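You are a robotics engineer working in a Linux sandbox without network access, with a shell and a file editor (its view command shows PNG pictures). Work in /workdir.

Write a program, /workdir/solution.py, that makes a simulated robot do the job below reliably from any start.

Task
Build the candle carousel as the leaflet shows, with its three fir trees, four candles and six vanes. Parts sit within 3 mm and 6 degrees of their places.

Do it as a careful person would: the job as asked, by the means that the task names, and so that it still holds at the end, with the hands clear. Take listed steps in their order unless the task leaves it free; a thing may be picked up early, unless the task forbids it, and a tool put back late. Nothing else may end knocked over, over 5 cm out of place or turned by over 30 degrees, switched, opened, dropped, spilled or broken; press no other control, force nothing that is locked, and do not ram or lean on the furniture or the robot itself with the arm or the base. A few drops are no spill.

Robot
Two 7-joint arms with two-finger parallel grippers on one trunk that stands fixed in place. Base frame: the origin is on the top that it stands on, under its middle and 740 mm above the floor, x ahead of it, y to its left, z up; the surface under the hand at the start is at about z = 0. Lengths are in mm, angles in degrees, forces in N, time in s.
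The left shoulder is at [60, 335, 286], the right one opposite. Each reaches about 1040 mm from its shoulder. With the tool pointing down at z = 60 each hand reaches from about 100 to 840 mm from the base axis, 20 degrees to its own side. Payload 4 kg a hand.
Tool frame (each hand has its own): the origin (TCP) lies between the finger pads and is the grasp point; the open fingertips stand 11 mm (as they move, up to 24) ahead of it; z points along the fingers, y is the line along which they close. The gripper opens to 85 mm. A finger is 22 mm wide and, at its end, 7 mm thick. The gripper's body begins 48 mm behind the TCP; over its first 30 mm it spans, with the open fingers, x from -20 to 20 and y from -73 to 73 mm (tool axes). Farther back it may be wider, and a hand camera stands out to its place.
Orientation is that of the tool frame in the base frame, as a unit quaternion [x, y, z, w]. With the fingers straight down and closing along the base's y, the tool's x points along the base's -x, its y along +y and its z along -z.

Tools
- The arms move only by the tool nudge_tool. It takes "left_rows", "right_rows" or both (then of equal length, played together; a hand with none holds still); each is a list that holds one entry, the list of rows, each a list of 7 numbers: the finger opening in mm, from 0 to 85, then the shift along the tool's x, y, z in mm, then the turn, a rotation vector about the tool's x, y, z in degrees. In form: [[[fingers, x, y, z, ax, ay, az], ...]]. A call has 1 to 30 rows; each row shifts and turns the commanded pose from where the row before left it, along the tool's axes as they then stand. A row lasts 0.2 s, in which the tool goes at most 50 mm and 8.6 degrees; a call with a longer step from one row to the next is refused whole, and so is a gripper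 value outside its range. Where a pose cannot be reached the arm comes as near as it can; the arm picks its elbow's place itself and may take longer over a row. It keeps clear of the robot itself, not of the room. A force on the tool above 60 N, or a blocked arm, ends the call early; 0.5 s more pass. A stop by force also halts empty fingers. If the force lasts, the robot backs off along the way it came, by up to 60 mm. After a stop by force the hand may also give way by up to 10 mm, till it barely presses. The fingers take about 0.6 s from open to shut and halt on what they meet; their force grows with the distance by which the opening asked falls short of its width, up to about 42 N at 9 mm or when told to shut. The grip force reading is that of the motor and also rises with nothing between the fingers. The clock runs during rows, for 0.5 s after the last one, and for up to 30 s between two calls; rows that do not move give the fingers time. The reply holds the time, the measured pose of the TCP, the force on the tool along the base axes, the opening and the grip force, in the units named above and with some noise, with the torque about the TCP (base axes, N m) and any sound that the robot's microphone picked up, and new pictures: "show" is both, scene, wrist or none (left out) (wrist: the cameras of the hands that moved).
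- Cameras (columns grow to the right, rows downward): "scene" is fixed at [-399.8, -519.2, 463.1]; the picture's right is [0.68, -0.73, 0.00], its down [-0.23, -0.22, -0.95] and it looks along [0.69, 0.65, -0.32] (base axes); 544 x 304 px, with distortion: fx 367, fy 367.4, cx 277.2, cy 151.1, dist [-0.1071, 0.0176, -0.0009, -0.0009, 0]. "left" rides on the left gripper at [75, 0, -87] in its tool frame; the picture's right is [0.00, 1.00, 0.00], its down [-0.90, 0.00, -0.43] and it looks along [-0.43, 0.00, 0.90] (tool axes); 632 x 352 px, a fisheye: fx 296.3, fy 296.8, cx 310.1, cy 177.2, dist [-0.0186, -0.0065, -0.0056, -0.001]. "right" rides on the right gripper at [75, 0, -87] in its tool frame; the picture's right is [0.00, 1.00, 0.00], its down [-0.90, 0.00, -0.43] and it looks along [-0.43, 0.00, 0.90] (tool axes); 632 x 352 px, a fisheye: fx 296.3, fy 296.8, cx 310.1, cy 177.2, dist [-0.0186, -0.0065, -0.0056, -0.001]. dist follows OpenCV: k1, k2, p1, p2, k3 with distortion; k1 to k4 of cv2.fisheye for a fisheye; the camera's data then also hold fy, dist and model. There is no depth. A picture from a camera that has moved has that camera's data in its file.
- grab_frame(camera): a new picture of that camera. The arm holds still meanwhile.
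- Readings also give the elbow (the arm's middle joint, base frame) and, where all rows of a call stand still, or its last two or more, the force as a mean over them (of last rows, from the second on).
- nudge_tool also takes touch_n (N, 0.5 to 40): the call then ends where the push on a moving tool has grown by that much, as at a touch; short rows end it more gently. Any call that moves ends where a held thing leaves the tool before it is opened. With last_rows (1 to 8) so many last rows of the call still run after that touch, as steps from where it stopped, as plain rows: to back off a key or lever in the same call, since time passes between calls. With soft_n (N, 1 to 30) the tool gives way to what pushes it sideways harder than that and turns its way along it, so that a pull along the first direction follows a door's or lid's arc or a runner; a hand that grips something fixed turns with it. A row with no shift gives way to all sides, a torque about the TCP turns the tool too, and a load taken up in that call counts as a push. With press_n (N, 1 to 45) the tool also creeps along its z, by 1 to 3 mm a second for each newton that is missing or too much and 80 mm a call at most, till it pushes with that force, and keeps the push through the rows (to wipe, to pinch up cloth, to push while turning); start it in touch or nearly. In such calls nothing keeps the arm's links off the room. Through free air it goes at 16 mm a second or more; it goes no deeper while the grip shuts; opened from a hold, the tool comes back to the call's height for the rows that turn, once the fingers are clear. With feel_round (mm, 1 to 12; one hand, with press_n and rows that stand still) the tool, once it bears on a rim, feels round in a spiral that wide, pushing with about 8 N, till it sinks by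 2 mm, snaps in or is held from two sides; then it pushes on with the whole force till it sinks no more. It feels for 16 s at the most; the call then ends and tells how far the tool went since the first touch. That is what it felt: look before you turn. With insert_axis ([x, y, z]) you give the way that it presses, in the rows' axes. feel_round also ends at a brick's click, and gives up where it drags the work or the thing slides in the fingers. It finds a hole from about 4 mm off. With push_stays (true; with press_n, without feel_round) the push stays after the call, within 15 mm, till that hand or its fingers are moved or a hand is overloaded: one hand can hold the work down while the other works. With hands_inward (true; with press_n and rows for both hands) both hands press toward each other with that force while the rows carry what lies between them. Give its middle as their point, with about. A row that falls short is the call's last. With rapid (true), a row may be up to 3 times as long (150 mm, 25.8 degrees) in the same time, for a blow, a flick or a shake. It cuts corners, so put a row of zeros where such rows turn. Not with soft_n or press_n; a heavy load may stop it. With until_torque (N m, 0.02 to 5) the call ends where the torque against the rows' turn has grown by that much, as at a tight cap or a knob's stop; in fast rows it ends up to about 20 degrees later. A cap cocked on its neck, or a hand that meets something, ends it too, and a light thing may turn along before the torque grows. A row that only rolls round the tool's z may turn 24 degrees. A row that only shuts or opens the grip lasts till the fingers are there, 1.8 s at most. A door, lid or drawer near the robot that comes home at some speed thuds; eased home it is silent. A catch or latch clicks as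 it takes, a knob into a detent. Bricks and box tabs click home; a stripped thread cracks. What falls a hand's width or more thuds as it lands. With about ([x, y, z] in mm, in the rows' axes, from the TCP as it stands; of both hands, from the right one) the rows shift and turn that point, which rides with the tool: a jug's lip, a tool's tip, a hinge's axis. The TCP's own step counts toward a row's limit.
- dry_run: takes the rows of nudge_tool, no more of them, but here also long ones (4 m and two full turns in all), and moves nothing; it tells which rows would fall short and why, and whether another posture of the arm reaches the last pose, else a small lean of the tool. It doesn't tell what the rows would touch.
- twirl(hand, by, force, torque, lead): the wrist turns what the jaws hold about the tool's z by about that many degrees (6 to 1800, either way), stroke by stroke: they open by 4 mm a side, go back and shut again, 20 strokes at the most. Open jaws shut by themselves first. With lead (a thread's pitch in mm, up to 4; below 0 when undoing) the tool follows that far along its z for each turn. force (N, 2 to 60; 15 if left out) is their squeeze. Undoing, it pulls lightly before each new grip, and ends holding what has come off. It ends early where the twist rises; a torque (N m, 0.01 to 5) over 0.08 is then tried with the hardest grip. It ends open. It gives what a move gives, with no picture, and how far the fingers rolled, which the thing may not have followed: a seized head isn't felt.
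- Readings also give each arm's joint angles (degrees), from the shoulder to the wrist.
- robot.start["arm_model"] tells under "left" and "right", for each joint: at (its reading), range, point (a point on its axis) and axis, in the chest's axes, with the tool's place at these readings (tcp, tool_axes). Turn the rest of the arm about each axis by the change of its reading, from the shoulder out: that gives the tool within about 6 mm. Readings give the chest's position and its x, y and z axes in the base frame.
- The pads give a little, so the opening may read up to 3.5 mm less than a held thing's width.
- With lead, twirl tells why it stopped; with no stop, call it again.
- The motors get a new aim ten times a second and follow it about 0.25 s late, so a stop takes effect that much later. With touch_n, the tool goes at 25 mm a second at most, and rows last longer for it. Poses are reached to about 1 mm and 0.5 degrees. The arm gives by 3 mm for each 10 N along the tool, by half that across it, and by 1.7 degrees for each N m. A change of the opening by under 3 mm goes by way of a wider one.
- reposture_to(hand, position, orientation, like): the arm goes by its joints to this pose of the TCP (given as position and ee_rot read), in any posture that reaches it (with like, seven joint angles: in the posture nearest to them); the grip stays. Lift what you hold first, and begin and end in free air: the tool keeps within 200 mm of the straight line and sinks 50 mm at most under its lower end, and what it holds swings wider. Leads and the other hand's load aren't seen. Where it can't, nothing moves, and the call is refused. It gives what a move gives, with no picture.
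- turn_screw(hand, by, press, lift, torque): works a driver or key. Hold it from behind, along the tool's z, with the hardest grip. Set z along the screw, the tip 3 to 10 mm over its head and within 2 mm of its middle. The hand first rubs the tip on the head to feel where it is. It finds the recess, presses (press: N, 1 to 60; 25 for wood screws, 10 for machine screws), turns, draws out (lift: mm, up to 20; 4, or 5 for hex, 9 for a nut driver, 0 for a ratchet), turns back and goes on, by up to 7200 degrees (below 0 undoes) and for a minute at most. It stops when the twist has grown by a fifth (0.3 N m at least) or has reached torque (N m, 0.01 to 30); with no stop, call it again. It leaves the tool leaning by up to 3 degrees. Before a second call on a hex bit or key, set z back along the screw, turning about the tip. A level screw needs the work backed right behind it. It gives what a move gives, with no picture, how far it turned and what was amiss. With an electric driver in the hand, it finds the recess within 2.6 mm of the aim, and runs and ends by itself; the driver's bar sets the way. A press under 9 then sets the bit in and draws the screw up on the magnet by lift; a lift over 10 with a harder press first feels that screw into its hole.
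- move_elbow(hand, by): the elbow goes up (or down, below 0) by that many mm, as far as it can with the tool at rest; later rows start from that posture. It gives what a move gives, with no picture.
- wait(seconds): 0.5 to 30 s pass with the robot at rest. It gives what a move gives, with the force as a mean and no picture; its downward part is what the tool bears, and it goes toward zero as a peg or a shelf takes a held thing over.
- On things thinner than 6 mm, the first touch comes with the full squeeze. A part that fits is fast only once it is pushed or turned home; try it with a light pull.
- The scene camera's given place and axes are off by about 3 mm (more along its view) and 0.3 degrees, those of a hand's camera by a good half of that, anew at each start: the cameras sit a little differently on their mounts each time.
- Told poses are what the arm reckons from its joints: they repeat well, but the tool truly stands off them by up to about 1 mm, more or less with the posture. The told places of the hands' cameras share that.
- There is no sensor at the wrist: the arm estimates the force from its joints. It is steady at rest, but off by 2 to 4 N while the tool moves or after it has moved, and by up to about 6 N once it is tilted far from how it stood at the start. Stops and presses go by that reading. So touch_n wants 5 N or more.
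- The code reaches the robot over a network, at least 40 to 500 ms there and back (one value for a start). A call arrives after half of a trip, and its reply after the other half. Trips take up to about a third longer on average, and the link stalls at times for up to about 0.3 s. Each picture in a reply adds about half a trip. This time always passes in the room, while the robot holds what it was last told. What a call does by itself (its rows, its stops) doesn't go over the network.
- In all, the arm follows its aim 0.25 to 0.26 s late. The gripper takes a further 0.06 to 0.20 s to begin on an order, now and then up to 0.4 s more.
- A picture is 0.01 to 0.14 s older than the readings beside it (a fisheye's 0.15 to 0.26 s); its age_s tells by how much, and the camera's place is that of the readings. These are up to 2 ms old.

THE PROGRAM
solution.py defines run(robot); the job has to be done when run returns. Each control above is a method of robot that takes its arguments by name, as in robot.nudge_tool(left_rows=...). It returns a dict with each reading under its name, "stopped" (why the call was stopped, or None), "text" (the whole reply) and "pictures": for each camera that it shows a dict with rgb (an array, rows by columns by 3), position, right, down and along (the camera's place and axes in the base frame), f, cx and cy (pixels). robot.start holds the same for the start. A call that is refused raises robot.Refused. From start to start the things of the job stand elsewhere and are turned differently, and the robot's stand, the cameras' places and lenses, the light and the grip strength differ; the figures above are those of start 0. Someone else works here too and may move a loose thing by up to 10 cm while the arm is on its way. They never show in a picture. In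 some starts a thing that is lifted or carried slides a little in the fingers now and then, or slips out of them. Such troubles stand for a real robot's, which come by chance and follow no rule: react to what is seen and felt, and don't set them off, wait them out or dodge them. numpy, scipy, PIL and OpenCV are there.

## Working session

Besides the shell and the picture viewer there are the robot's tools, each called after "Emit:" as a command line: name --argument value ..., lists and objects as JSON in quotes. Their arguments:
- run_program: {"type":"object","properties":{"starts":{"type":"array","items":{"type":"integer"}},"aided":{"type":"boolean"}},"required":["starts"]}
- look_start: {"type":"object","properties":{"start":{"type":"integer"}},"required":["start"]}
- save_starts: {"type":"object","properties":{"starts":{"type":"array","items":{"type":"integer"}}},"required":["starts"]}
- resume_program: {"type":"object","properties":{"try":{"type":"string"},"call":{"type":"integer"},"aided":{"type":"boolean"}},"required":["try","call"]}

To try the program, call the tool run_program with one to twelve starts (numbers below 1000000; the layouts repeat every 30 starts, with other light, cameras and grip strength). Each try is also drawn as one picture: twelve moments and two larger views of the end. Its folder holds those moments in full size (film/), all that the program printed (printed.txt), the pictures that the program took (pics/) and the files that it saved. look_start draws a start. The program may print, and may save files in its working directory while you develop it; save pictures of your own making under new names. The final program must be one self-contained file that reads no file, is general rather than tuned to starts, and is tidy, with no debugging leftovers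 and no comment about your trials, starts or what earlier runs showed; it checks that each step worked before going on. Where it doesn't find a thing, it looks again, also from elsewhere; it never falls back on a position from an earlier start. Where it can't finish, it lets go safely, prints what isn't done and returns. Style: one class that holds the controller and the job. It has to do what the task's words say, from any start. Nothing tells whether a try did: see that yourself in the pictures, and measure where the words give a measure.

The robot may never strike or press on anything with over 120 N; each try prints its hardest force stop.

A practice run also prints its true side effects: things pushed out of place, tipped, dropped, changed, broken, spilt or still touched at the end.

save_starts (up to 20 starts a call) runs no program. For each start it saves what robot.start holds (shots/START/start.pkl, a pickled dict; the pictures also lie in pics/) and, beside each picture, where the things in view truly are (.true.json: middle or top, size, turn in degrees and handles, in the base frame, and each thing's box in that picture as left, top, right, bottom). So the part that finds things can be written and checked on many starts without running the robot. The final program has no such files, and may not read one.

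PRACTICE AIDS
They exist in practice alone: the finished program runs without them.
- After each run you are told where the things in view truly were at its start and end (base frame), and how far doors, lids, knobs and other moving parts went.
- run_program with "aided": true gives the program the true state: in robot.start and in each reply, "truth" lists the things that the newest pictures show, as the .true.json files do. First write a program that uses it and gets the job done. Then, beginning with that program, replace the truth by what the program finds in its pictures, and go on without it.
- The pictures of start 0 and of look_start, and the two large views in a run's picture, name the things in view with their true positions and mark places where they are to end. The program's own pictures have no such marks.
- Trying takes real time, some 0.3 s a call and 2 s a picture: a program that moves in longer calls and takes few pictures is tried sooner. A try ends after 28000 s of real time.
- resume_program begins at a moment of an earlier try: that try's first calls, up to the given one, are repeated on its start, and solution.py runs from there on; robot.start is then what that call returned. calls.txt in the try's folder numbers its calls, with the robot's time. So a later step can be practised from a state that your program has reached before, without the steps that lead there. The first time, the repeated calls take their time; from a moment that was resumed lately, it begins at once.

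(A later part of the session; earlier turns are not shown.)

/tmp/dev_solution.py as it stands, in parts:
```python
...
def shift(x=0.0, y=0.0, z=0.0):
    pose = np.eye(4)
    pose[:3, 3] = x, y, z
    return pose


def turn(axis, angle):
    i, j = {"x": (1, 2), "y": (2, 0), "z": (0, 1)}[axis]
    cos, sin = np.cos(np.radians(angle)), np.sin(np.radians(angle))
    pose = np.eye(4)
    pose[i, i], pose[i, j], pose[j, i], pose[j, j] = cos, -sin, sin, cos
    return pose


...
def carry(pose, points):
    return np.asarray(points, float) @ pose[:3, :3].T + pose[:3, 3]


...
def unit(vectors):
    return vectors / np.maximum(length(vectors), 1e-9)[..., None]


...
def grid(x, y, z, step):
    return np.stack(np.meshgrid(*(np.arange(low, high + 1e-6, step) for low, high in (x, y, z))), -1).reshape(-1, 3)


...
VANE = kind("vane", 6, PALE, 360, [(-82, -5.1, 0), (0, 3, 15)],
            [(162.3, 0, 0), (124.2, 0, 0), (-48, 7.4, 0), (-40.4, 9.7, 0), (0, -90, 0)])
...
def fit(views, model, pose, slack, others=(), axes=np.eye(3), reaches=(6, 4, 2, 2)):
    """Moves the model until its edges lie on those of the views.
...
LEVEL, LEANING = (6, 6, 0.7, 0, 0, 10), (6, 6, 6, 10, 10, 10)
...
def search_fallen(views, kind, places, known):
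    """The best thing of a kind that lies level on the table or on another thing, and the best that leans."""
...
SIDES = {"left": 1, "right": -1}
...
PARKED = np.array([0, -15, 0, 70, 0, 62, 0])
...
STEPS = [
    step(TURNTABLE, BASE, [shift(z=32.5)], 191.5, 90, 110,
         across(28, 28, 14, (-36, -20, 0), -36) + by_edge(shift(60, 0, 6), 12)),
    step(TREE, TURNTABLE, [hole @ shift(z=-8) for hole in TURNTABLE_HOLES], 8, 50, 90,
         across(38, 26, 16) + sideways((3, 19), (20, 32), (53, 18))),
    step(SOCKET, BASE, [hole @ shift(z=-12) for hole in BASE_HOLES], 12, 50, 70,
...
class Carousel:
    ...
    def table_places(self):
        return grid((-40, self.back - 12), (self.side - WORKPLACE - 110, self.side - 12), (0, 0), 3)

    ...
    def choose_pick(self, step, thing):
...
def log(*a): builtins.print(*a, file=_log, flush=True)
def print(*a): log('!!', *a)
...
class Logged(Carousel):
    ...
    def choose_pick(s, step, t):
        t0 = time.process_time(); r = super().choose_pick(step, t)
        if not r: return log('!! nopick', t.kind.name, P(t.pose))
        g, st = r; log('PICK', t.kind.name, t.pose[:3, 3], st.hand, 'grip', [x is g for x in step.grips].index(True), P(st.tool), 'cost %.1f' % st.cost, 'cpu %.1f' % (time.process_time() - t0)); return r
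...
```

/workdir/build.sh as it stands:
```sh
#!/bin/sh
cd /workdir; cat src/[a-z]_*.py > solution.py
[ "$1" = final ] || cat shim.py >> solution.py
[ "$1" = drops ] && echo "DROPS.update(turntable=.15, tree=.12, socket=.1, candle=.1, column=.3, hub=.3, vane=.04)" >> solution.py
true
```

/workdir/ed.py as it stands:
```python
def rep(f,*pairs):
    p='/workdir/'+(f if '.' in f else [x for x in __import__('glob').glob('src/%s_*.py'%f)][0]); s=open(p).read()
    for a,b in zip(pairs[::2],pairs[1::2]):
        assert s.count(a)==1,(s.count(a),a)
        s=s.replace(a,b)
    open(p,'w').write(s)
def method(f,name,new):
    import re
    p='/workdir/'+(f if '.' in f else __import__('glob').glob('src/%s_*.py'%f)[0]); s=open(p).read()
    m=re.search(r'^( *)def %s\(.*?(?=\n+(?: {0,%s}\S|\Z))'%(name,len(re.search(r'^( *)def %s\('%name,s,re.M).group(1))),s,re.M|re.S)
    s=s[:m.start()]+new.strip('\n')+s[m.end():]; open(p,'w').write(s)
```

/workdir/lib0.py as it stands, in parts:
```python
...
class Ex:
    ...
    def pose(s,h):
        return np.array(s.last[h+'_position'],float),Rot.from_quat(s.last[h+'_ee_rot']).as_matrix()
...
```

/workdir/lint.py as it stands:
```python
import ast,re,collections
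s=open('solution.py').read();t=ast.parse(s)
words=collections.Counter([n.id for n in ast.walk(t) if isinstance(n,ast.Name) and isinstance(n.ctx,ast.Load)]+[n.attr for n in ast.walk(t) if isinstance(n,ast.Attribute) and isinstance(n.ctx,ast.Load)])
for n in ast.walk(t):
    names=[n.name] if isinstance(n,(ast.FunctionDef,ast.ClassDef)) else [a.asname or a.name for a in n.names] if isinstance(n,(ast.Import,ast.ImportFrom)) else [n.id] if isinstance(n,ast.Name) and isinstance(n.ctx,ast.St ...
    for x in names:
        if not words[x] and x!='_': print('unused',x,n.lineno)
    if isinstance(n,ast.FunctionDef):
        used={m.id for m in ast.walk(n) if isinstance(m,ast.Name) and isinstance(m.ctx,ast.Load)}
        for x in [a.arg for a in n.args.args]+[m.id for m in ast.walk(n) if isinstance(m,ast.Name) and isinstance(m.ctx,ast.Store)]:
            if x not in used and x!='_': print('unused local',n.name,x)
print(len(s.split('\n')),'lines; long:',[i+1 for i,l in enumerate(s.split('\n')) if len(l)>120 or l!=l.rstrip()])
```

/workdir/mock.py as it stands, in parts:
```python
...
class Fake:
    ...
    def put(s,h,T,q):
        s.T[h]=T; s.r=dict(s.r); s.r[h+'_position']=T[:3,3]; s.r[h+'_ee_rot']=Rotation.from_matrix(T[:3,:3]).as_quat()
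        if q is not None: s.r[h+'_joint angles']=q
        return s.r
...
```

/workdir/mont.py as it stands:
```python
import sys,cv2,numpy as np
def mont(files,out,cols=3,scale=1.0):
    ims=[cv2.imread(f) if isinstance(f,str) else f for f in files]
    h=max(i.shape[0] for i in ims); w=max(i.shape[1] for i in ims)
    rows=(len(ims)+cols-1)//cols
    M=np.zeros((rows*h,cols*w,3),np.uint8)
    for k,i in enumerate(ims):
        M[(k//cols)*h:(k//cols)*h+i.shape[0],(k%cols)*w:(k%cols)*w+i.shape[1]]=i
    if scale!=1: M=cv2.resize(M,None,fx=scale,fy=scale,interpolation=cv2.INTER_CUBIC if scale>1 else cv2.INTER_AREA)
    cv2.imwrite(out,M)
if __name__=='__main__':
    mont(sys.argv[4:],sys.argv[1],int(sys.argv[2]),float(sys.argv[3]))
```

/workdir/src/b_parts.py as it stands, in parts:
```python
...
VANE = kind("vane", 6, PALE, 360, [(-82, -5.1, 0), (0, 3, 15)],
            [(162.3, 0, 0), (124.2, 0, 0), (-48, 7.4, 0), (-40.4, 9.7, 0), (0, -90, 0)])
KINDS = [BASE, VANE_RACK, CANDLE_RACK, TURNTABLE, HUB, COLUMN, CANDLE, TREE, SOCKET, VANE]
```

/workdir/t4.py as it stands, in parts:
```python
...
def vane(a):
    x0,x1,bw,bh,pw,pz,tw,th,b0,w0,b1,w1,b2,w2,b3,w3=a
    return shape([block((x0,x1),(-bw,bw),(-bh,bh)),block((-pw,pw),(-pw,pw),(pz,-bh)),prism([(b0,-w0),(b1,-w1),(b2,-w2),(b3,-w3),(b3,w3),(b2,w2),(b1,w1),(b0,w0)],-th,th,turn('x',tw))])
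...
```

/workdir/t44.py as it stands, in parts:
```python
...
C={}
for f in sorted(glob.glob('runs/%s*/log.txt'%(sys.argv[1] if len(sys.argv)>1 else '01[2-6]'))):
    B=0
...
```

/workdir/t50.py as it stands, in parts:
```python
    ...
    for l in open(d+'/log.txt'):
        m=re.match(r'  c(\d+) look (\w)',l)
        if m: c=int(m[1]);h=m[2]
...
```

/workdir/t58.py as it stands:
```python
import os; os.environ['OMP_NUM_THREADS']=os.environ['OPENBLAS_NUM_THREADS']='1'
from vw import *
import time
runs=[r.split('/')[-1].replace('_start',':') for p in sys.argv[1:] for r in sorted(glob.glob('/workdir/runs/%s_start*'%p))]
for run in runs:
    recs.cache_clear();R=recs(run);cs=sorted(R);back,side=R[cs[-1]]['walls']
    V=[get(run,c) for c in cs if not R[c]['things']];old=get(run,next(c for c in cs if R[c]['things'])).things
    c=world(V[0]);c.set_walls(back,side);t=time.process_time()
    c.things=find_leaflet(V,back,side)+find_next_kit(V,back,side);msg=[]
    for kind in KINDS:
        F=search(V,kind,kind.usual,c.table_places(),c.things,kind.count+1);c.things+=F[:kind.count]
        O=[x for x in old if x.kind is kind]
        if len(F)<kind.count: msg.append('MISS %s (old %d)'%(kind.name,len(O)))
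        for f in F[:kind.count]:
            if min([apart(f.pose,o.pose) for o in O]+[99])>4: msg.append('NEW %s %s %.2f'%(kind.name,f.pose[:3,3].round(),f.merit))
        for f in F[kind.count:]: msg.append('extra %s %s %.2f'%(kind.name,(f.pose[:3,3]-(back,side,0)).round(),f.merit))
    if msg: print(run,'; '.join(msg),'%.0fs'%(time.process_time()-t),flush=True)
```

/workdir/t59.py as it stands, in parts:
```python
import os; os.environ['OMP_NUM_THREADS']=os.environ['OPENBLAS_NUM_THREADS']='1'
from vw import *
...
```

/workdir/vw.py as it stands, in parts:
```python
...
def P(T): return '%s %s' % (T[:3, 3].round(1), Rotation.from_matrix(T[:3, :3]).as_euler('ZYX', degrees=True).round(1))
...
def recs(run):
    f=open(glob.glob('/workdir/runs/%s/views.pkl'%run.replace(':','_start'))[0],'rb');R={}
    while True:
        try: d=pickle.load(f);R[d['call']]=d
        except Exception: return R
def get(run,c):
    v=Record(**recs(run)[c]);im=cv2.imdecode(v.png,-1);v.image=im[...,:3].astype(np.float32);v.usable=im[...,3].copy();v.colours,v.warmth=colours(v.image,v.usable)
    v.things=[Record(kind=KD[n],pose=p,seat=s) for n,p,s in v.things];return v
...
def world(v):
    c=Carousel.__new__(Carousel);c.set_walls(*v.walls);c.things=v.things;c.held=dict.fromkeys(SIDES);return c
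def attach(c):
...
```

View /workdir/runs/030_start2212/film.png

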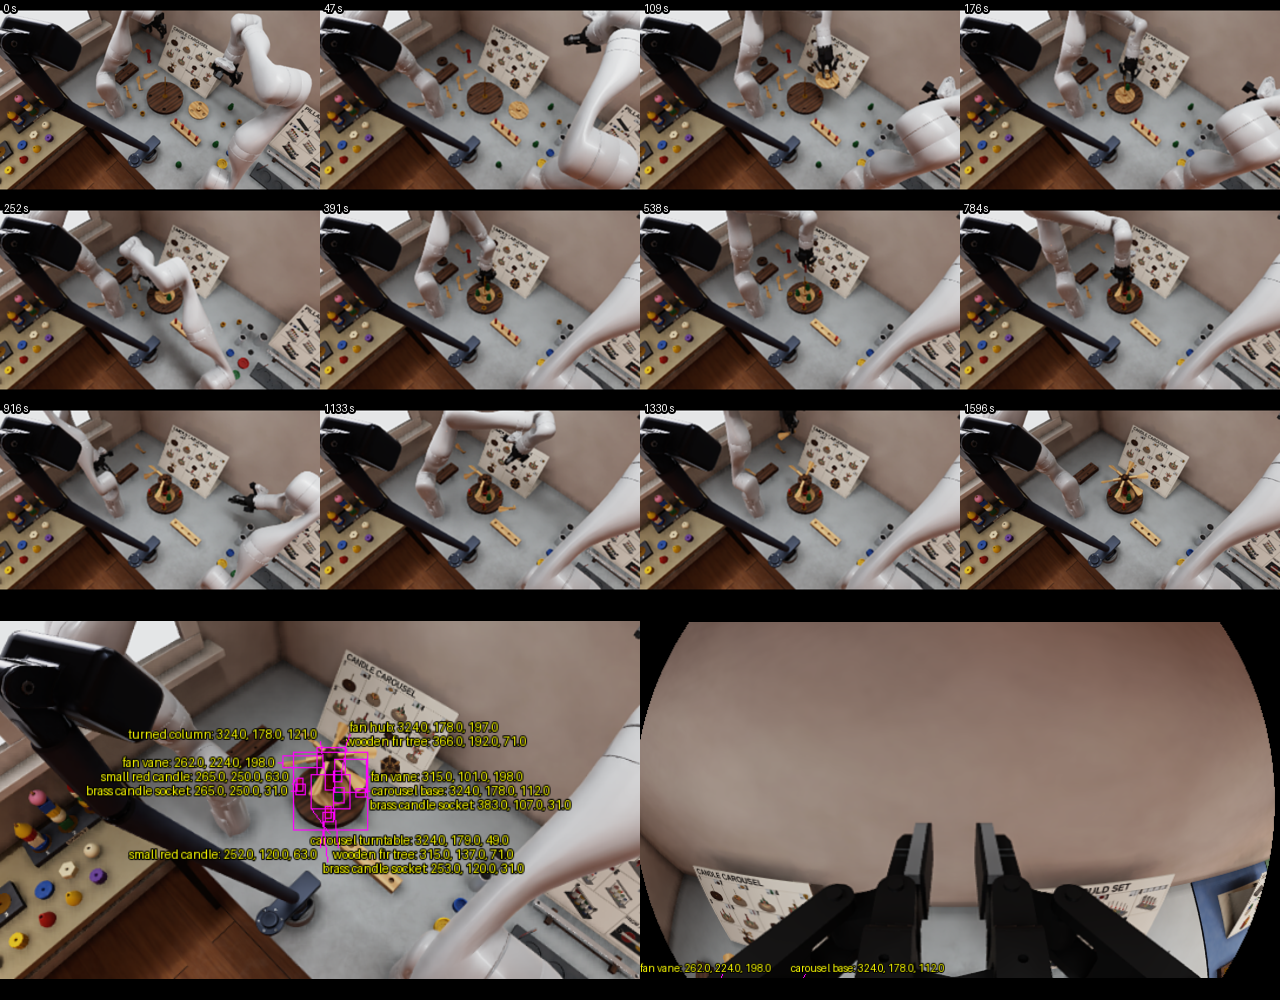

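```bash
cd /workdir && sed -n 520,590p runs/030_start2212/log.txt | grep -v ' rep ' | cut -c1-170
```

```text
  c373 look l
 locate vane merit 0.83 [277.1 330.6   4.3] [ 53.7  -5.1 -82. ] d [0.9 0.6 0.2] [-0.   0.2 -0. ]
  c374 687s l gl  [277.2 361.8 100.2] err [-0.4 -0.1  0.1] F [0.6 1.2 2.3] gap 26.4  
  c375 690s l gl {'touch_n': 9} [277.2 361.8  30.2] err [-1.1  0.8 -0.3] F [1.3 0.5 3.2] gap 26.4  
  c376 692s l gl  [277.2 361.8  30.2] err [-0.6  0.  -0.4] F [1.3 0.5 4. ] gap 13.2  
  c377 693s l gl  [277.2 361.8 100.2] err [-0.5  0.2  0.2] F [-1.2 -0.3  1.7] gap 13.2  
  c378 look l
 grip vane merit 0.95 at [-9.9 21.5 31.7] d [ 0.1 -0.  -1.1] [-0.1  0.   0.2]
MEET left ['[ 490.2 -140.4   81.9] [-123.   -41.4 -156.8]', '[ 466.4 -175.7  143.5] [ -52.4   39.8 -153.8]'] cpu 1.7
  c384 714s r gl  [ 484.4 -330.   732.3] err [-0.2 -0.2 -0.2] F [ 0.8  1.6 -2.3] gap 25.7  
  c388 look l
 grip vane merit 0.92 at [-10.   21.4  31.7] d [-0.1 -0.1 -0. ] [-0.1 -0.1  0.2]
  c389 look r
  c390 722s r gl  [ 466.4 -219.6  185.3] err [-0.7 -0.1 -0.1] F [-1.6 -1.  -3.6] gap 25.7  
  c391 725s r gl {'touch_n': 9} [ 466.4 -176.1  143.9] err [-0.3 -0.3 -0.5] F [ 1.6 -0.5 -3.3] gap 25.7  
  c392 726s r gl  [ 466.4 -176.1  143.9] err [ 0.1 -0.5 -0.3] F [ 0.8 -0.8 -4.5] gap 2.9  
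  c393 727s l gl  [ 490.2 -140.4   81.9] err [0.1 0.  0.4] F [1.  1.1 1.9] gap 29.5  
  c394 729s l gl  [490.2 -96.9 123.3] err [-0.9  0.4 -0.3] F [ 2.3 -0.4  1.1] gap 29.5  
  c395 look r
 grip vane merit 0.89 at [49.8 17.6 84.7] d [-0.7  0.   0.5] [-0.1 -0.8 -0.2]
MEET right ['[382.  -57.3 123.6] [  23.   -14.3 -149.8]', '[427.    9.8  96.7] [ 46.6  25.3 157.9]'] cpu 0.6
 noroute right [-11.6  36.1  -2.6 112.3 -55.3  56.9 -10.6] [ 17.9  27.    0.  125.1 -64.9  35.   66. ] [] arm -25 goal -25
  c401 749s l gl  [484.4 330.  732.3] err [ 0.  -0.3  0.1] F [0.2 1.1 1.5] gap 25.9  
  c404 look r
 grip vane merit 0.89 at [49.9 17.5 84.7] d [ 0.1 -0.1 -0.1] [0.2 0.1 0. ]
  c405 look l
  c406 756s l gl  [426.7  41.2 146.2] err [-0.2  0.4 -0.4] F [ 2.6 -1.1  1.6] gap 25.9  
  c407 759s l gl {'touch_n': 9} [426.7   8.4  95.9] err [ 0.3  0.1 -0.6] F [1.4 0.  2.7] gap 25.9  
  c408 761s l gl  [426.7   8.4  95.9] err [ 0.3  0.4 -0.6] F [1.1 0.1 2.3] gap 12.0  
  c409 762s r gl  [382.  -57.3 123.6] err [-0.  -0.1 -0. ] F [-1.3 -0.1 -2.8] gap 18.7  
  c410 763s r gl  [382.  -90.1 173.9] err [-0.5 -0.3  0.6] F [-0.1  0.1 -5.7] gap 18.7  
  c411 look l
 grip vane merit 0.90 at [11.4 -0.  41.2] d [-0.6 -0.  -0.8] [-0.1  0.1 -0.4]
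PUT vane left [287.8 162.2 225.5] [  24.2    0.1 -179.9] cost 2.1
 noroute left [ 18.6  35.6  -5.6 114.8 -60.8  31.  -20.1] [ 36.3  -0.6   0.  114.3  -0.1  66.4 -60.5] [(26, 13)] arm 14 goal 195
  c417 look l
 grip vane merit 0.88 at [11.1  0.  41.4] d [-0.2  0.   0.2] [-0.  -0.4 -0.1]
 locate hub merit 0.85 [323.9 178.7 176.6] [-155.4   -0.     0. ] d [-0.1 -0.1  0.2] [ 0. -0. -0.]
  c418 780s l gl  [287.5 162.  269.9] err [-0.4 -0.2  0. ] F [-0.3 -0.9  2.9] gap 12.0  
  c419 781s l gl  [287.5 162.  248.9] err [-0.7  0.2  0.3] F [ 0.4 -1.3  2.6] gap 12.0  
  c420 784s l gl {'touch_n': 7} [287.5 162.  232.9] err [-0.5  0.  -0.4] F [-0.1  1.1  1.5] gap 12.0  
  c421 786s l gl {'touch_n': 9} [287.5 162.  219.7] err [ 0.  -0.5  4.3] F [0.8 0.8 1.5] gap 12.0 stopped in rowthe force on the tool changed by 
 LOWERED vane height -0.4 calls 3 off [0.2 0.5]
  c422 787s l gl  [287.5 162.  224. ] err [0.3 0.4 0.1] F [ 0.3  0.9 -0.4] gap 21.6  
  c423 788s l gl  [287.5 162.  254. ] err [0.  0.3 0. ] F [-0.8 -1.5  0. ] gap 21.6  
  c424 look l
 locate vane merit 0.81 [299.5 166.7 181.7] [-155.9   -0.     0. ] d [ 1.7  0.  -1.4] [ 0.   0.  -0.5]
  c425 791s l gl  [287.5 162.  299.5] err [ 0.5 -0.1  0.3] F [1.2 0.5 2.3] gap 21.6  
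PICK vane [196.4 436.5   3.3] left grip 71 [203.6 411.6  29.4] [ 58.3  24.9 171.2] cost 2.8 cpu 0.7
```

```bash
cd /workdir && sed -n '/c537 /,/c588 /p' runs/030_start2212/log.txt | grep -v ' rep ' | cut -c1-150 | grep -v ' gl  '; python3 vw.py 030:2212 -z $(sed -n '/c541 /,/c588 /p' runs/030_start2212/log.txt | grep look | sed 's/ *c\([0-9]*\).*/\1/')
```

```text
  c537 look r
SEEK got 0.57 [472.9 -50.1   4.6] [ 61.4  -5.1 -82. ]  cpu 13
PICK vane [472.9 -50.1   4.6] left grip 70 [465.7 -24.7  29.7] [-118.6    5.1  172. ] cost 2.3 cpu 2.7
  c542 look l
 locate vane merit 0.41 [472.3 -50.    4.9] [ 60.6  -5.1 -82. ] d [-0.6  0.1  0.3] [-0.1  0.8 -0.1]
  c544 1033s l gl {'touch_n': 9} [465.5 -24.6  30. ] err [-0.3  0.7  0. ] F [0.8 1.2 1.9] gap 26.4  
  c547 look l
 grip vane merit 0.66 at [ 21.3 -21.5  21.4] d [ 0.3 -0.   0.9] [ 0.2 -0.6 -0.1]
MEET left ['[ 411.3 -132.5   92.4] [ 89.8  44.7 179.9]', '[ 411.4 -202.8  133.1] [ -45.1   35.  -150.2]'] cpu 1.4
  c554 look l
 grip vane merit 0.70 at [ 21.2 -21.7  21. ] d [-0.1 -0.2 -0.4] [ 0.1  0.6 -0.3]
  c555 look r
  c557 1062s r gl {'touch_n': 9} [ 414.9 -204.8  130.7] err [-0.2  0.1 -0.1] F [ 0.6 -2.1 -2.9] gap 25.2  
  c561 look r
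 grip vane merit 0.75 at [-13.5  17.2  99.6] d [-1.  -0.3 -0.4] [0.2 0.9 0.2]
MEET right ['[ 411.4 -147.5  168. ] [  10.8  -34.3 -108.7]', '[410.4 -58.2 164.3] [ 89.4  14.7 179.8]'] cpu 2.8
 noroute right [-17.1  35.4  -2.3 119.8 -54.1  56.7   4.7] [-18.3  49.3   0.  121.4 -69.6  77.7 116.7] [] arm -5 goal 4
  c570 look r
 grip vane merit 0.81 at [-12.8  17.2  99.3] d [ 0.7  0.  -0.3] [-0.1  0.8 -0.4]
  c571 look l
  c573 1101s l gl {'touch_n': 9} [409.4 -58.  163.8] err [-0.4 -0.7 -0.2] F [0.2 2.7 1.6] gap 25.7  
  c577 look l
 grip vane merit 0.53 at [11.7 -0.1 42.4] d [-0.3 -0.1  0.4] [ 0.1 -0.8 -0.3]
PUT vane left [319.7 137.7 226.8] [ 83.9  -0.8 179.9] cost 2.3
  c580 look l
 grip vane merit 0.73 at [11.4 -0.  42.8] d [-0.4  0.   0.4] [-0.  -0.6 -0.2]
 locate hub merit 0.84 [323.9 178.4 176.7] [-156.3   -0.     0. ] d [ 0.  -0.   0.1] [-0.  -0.  -0.6]
  c583 1115s l gl {'touch_n': 7} [319.2 137.7 234.2] err [ 0.3  0.3 -0.6] F [0.7 1.9 2.6] gap 12.0  
  c584 1116s l gl {'touch_n': 9} [319.2 137.7 221.4] err [0.7 0.2 2.1] F [0.  2.5 7.5] gap 12.0  
 LOWERED vane height -2.2 calls 3 off [-0.3  0.7]
  c587 look l
 locate vane merit 0.01 [320.8 149.9 183.2] [-96.3  -0.    0. ] d [0. 0. 0.] [0. 0. 0.]
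!! Setback: the vane is not where it should be
```

View /workdir/v/a.png

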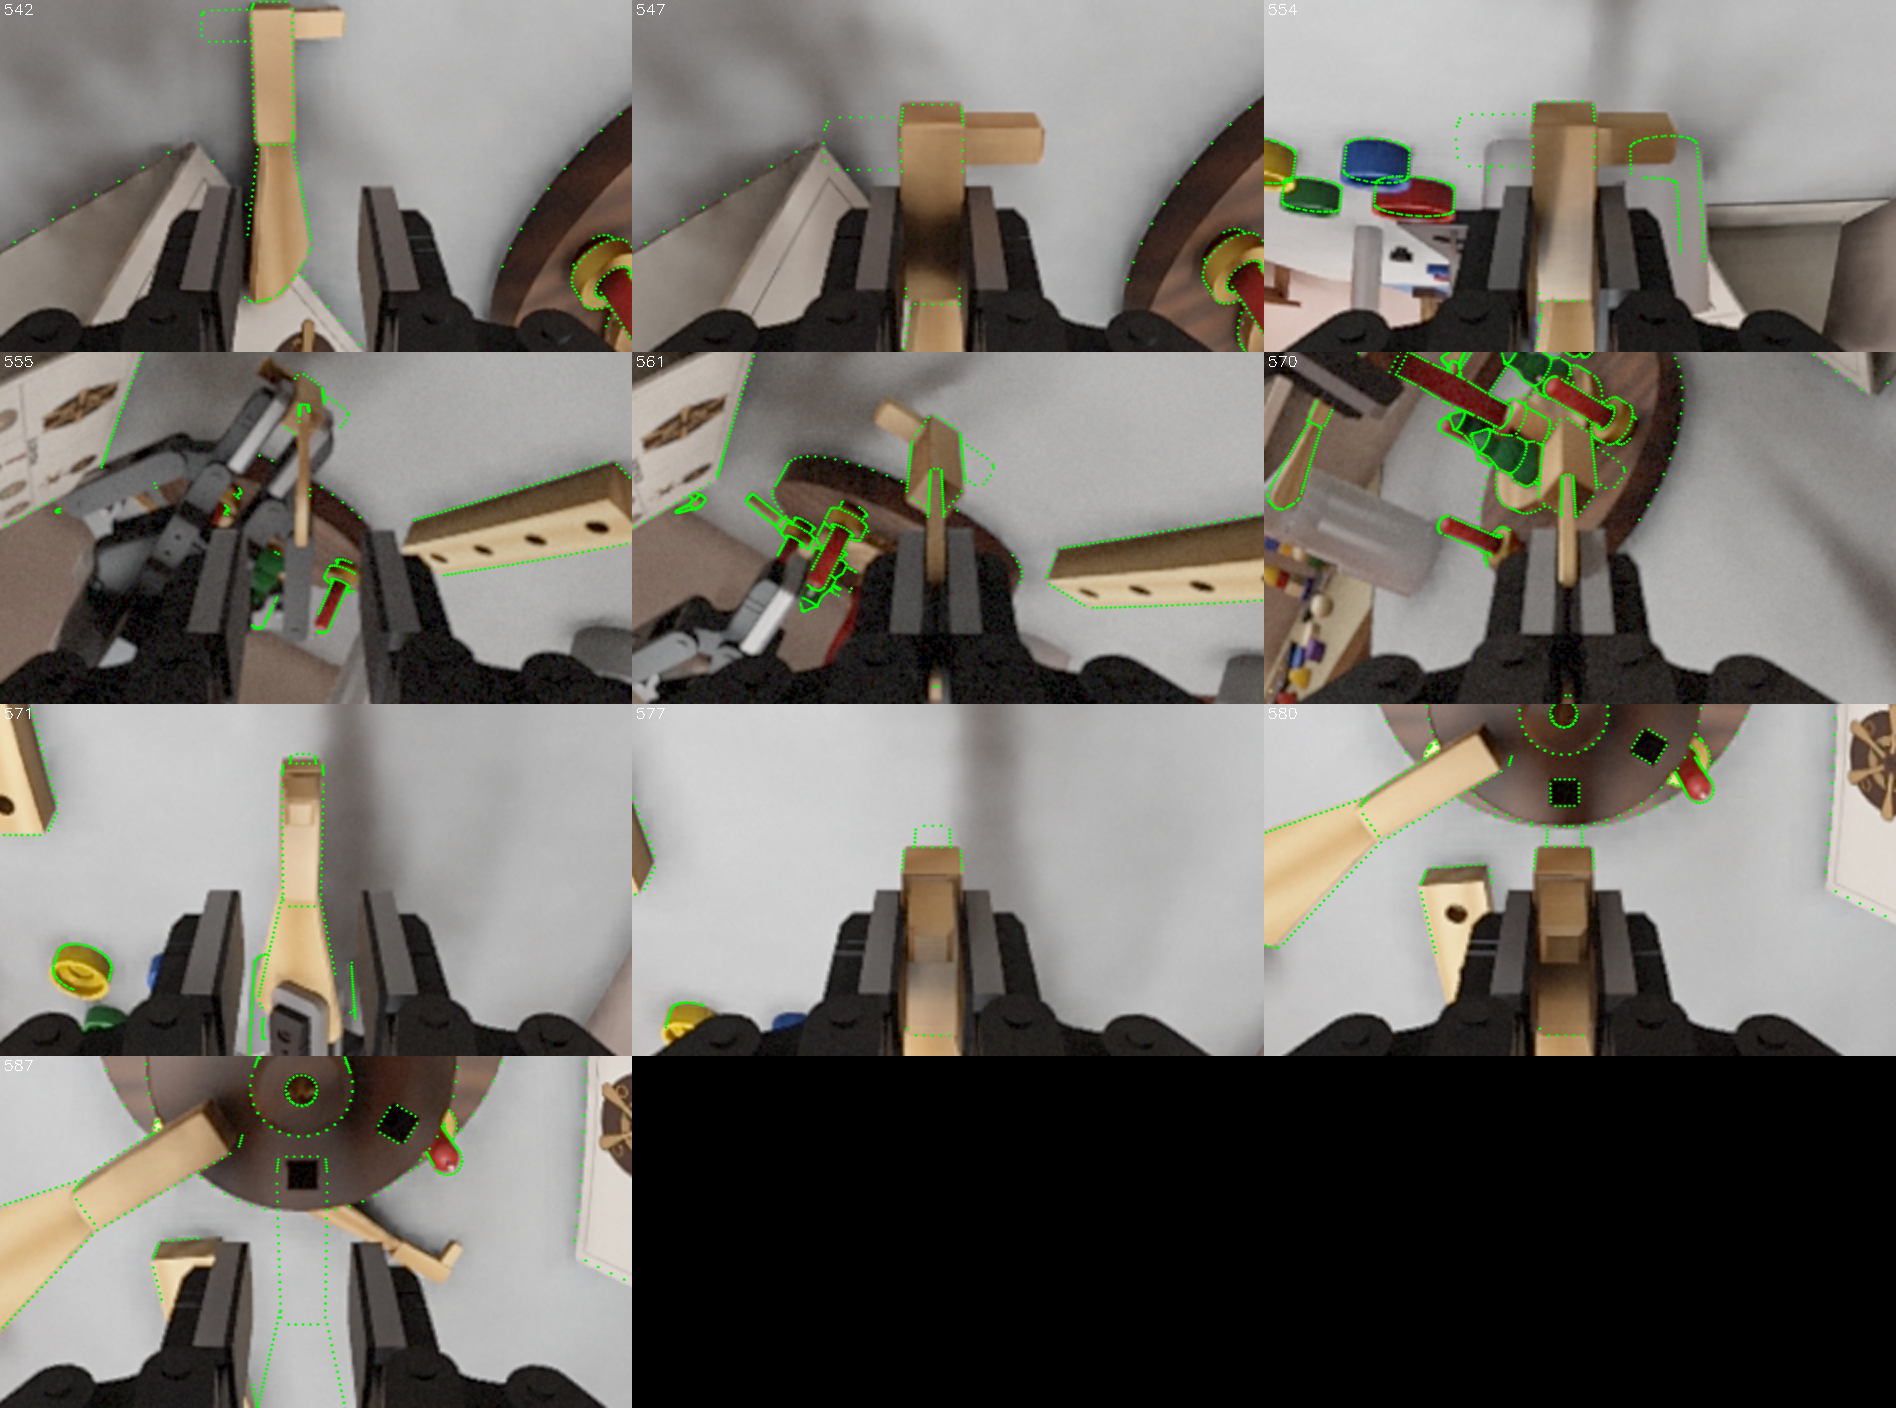

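```bash
cd /workdir && cat > t71.py <<'EOF'
from vw import *
from scipy.spatial import ConvexHull
m=VANE.model
P3=np.vstack([s.corners for s in m.solids]);H=ConvexHull(P3)
vols=[ConvexHull(s.corners).volume for s in m.solids]
cs=[]
for s in m.solids:
    g=grid(*zip(s.corners.min(0),s.corners.max(0)),step=.7);cs.append(g[(g@s.normals.T<s.offsets).all(1)].mean(0))
com=np.average(cs,0,vols);print(com)
eq=np.unique(H.equations.round(4),axis=0)
for e in eq:
    n=e[:3];on=P3[np.abs(P3@n+e[3])<.03];u=unit(np.cross(n,(1,.1,.2)));w=np.cross(n,u)
    try: h=ConvexHull(np.c_[on@u,on@w])
    except Exception: continue
    d=-(h.equations[:,:2]@[com@u,com@w]+h.equations[:,2]).max()
    up=-n
    if d>-2.5: print('roll %.1f pitch %.1f margin %.1f'%(np.degrees(np.arctan2(up[1],up[2])),np.degrees(-np.arcsin(up[0])),d))
run='030:2212';cs=[c for c in sorted(recs(run)) if 515<c<=542];print(cs)
V=[get(run,c) for c in cs];t=[t for t in V[-1].things if t.kind is VANE][-1]
F=shift(z=21.5)@turn('x',180)@shift(z=-21.5)
p,s=fit(V,m,t.pose@F,LEANING);print(P(p),s,carry(p,m.cloud)[:,2].min())
EOF
python3 t71.py; grep -h "SEEK got" runs/0[123]*/log.txt | awk '{print $3}' | sort | uniq -c | head -20 | tr '\n' ';'
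```

```text
[39.71  0.16 20.6 ]
roll 0.0 pitch -90.0 margin 5.1
roll 0.0 pitch -82.7 margin 0.8
roll -125.5 pitch -6.7 margin -0.9
roll 90.0 pitch -6.4 margin -0.5
roll -90.0 pitch -6.4 margin -2.2
roll -82.0 pitch -5.1 margin 3.7
roll 124.2 pitch 0.0 margin 1.5
roll 162.3 pitch -0.0 margin 2.8
roll -67.6 pitch -0.0 margin -1.9
roll 151.7 pitch 4.3 margin -1.1
roll 136.9 pitch 4.5 margin -0.4
roll 147.3 pitch 5.7 margin -0.6
roll 141.6 pitch 5.8 margin -0.7
roll 144.5 pitch 5.9 margin -0.8
roll -48.0 pitch 7.4 margin 0.8
roll -40.4 pitch 9.7 margin 0.7
roll -0.0 pitch 90.0 margin 0.7
[521, 528, 534, 537, 542]
[435.3 -30.5   8.1] [62.1 -5.9 90.8] 0.859375 0.6575560475911724
      2 0.16;      3 0.17;      3 0.18;      4 0.19;      9 0.20;     47 0.21;     61 0.22;     38 0.23;      5 0.24;      3 0.25;      2 0.26;      4 0.27;      2 0.28;      3 0.29;      3 0.31;      1 0.32;      1 0.33;      2 0.35;      2 0.36;      1 0.37;
```

```bash
cd /workdir && python3 - <<'EOF'
from ed import *
rep('b','''            [(162.3, 0, 0), (124.2, 0, 0), (-48, 7.4, 0), (-40.4, 9.7, 0), (0, -90, 0)])''','''            [(162.3, 0, 0), (144, 5.9, 0), (124.2, 0, 0), (90, -6.4, 0), (-48, 7.4, 0), (-40.4, 9.7, 0), (0, -90, 0)])''')
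EOF
cat > t72.py <<'EOF'
import os; os.environ['OMP_NUM_THREADS']=os.environ['OPENBLAS_NUM_THREADS']='1'
from vw import *
import re,time,warnings;warnings.filterwarnings('ignore')
for f in sorted(sum((glob.glob('runs/%s*/log.txt'%a) for a in sys.argv[1:]),[])):
    run=f.split('/')[1].replace('_start',':');recs.cache_clear()
    for m in list(re.finditer(r'SEEK vane[^\n]*\n((?:(?!SEEK)[^\n]*\n)*)SEEK got ([^\n]*)',open(f).read()))[:3]:
        cs=[int(c) for c in re.findall(r'c(\d+) look',m[1])][:4]
        if len(cs)<2: continue
        V=[get(run,c) for c in cs];c=world(V[-1]);t=time.time()
        F=search_fallen(V,VANE,c.table_places(),c.things)
        if F: b=max(F,key=lambda t:t.merit);print(run,m[2][:60],'|| %.2f'%b.merit,P(b.pose),'%.0fs'%(time.time()-t),flush=True)
        if F and run=='030:2212':
            attach(c);c.things.append(b);c.reading={h+'_joint angles':PARKED for h in SIDES};g,s=c.choose_pick(STEPS[-1],b);print(s.hand,[x is g for x in STEPS[-1].grips].index(True),s.cost)
EOF
(python3 t72.py 030 > /tmp/a.txt & python3 t72.py 028_start1094 028_start1115 > /tmp/b.txt; wait; cat /tmp/a.txt /tmp/b.txt)
```

```text
030:2038 0.81 [454.8 234.7   4.9] [-11.9  -5.1 -82. ]  cpu 11 || 0.81 [454.8 234.7   4.9] [-11.9  -5.1 -82. ] 14s
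030:2177 0.66 [ 491.6 -148.6    5.3] [-49.9  -5.1 -82. ]  cpu 11 || 0.66 [ 491.6 -148.6    5.3] [-49.9  -5.1 -82. ] 15s
030:2177 0.89 [524.8 373.3   5. ] [-161.8   -5.1  -82. ]  cpu 13 || 0.89 [524.8 373.3   5. ] [-161.8   -5.1  -82. ] 17s
030:2212 0.57 [472.9 -50.1   4.6] [ 61.4  -5.1 -82. ]  cpu 13 || 0.82 [435.6 -30.4   7.1] [62.1 -6.4 90. ] 13s
left 200 1.7821226065731879
030:2212 0.74 [407.8   9.1   5.5] [139.9  -5.1 -82. ]  cpu 14 || 0.74 [407.8   9.1   5.5] [139.9  -5.1 -82. ] 15s
left 70 1.593312649246272
028:1094 0.36 [546.7  19.4  30.7] [-177.9  -15.   -99. ]  cpu 29 || 0.52 [545.7 -23.3  22.9] [-178.1  -16.4   81. ] 19s
028:1094 0.85 [ 396.6 -177.2   28.8] [115.7  -0.  162.3]  cpu 26 || 0.85 [ 396.6 -177.2   28.8] [115.7  -0.  162.3] 20s
028:1115 0.81 [474.1 -87.9   4. ] [157.1  -5.1 -82. ]  cpu 17 || 0.81 [474.1 -87.9   4. ] [157.1  -5.1 -82. ] 13s
028:1115 0.67 [335.6  10.3   6. ] [111.9 -90.  166.6]  cpu 10 || 0.67 [335.6  10.3   6. ] [111.9 -90.  166.6] 7s
028:1115 0.85 [336.2  11.7   4.2] [-133.8   -5.1  -82. ]  cpu 16 || 0.85 [336.2  11.7   4.2] [-133.8   -5.1  -82. ] 13s
```

```bash
cd /workdir && ./build.sh final && python3 lint.py; ./build.sh && rm -rf /tmp/src_031 && cp -r src /tmp/src_031 && sed -e "s#^runs=#_get=get\ndef get(run,c):\n    v=_get(run,c);v.image=np.clip(np.round(v.image*np.float32(eval(os.environ['G']))),0,255);v.colours,v.warmth=colours(v.image,v.usable);return v\nruns=#" -e "s#    c=world(V\[0\]);#    print(run,os.environ['G'],find_wall(V,0,(600,900),(side-WORKPLACE,side)),back,flush=True);c=world(V[0]);#" t58.py > t73.py && (nohup sh -c 'for g in 1.35,1,0.82 0.65,1,1.25 0.55,0.55,0.55 1.35,1.35,1.35 0.9,1.1,0.9; do echo "== $g"; G=$g python3 t73.py 030; done' > /tmp/cast.txt 2>&1 &); sleep 20; cat /tmp/cast.txt
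```

```text
unused run 1830
unused __init__ 1013
1832 lines; long: []
== 1.35,1,0.82
030:1002 1.35,1,0.82 752.0 752.0
```

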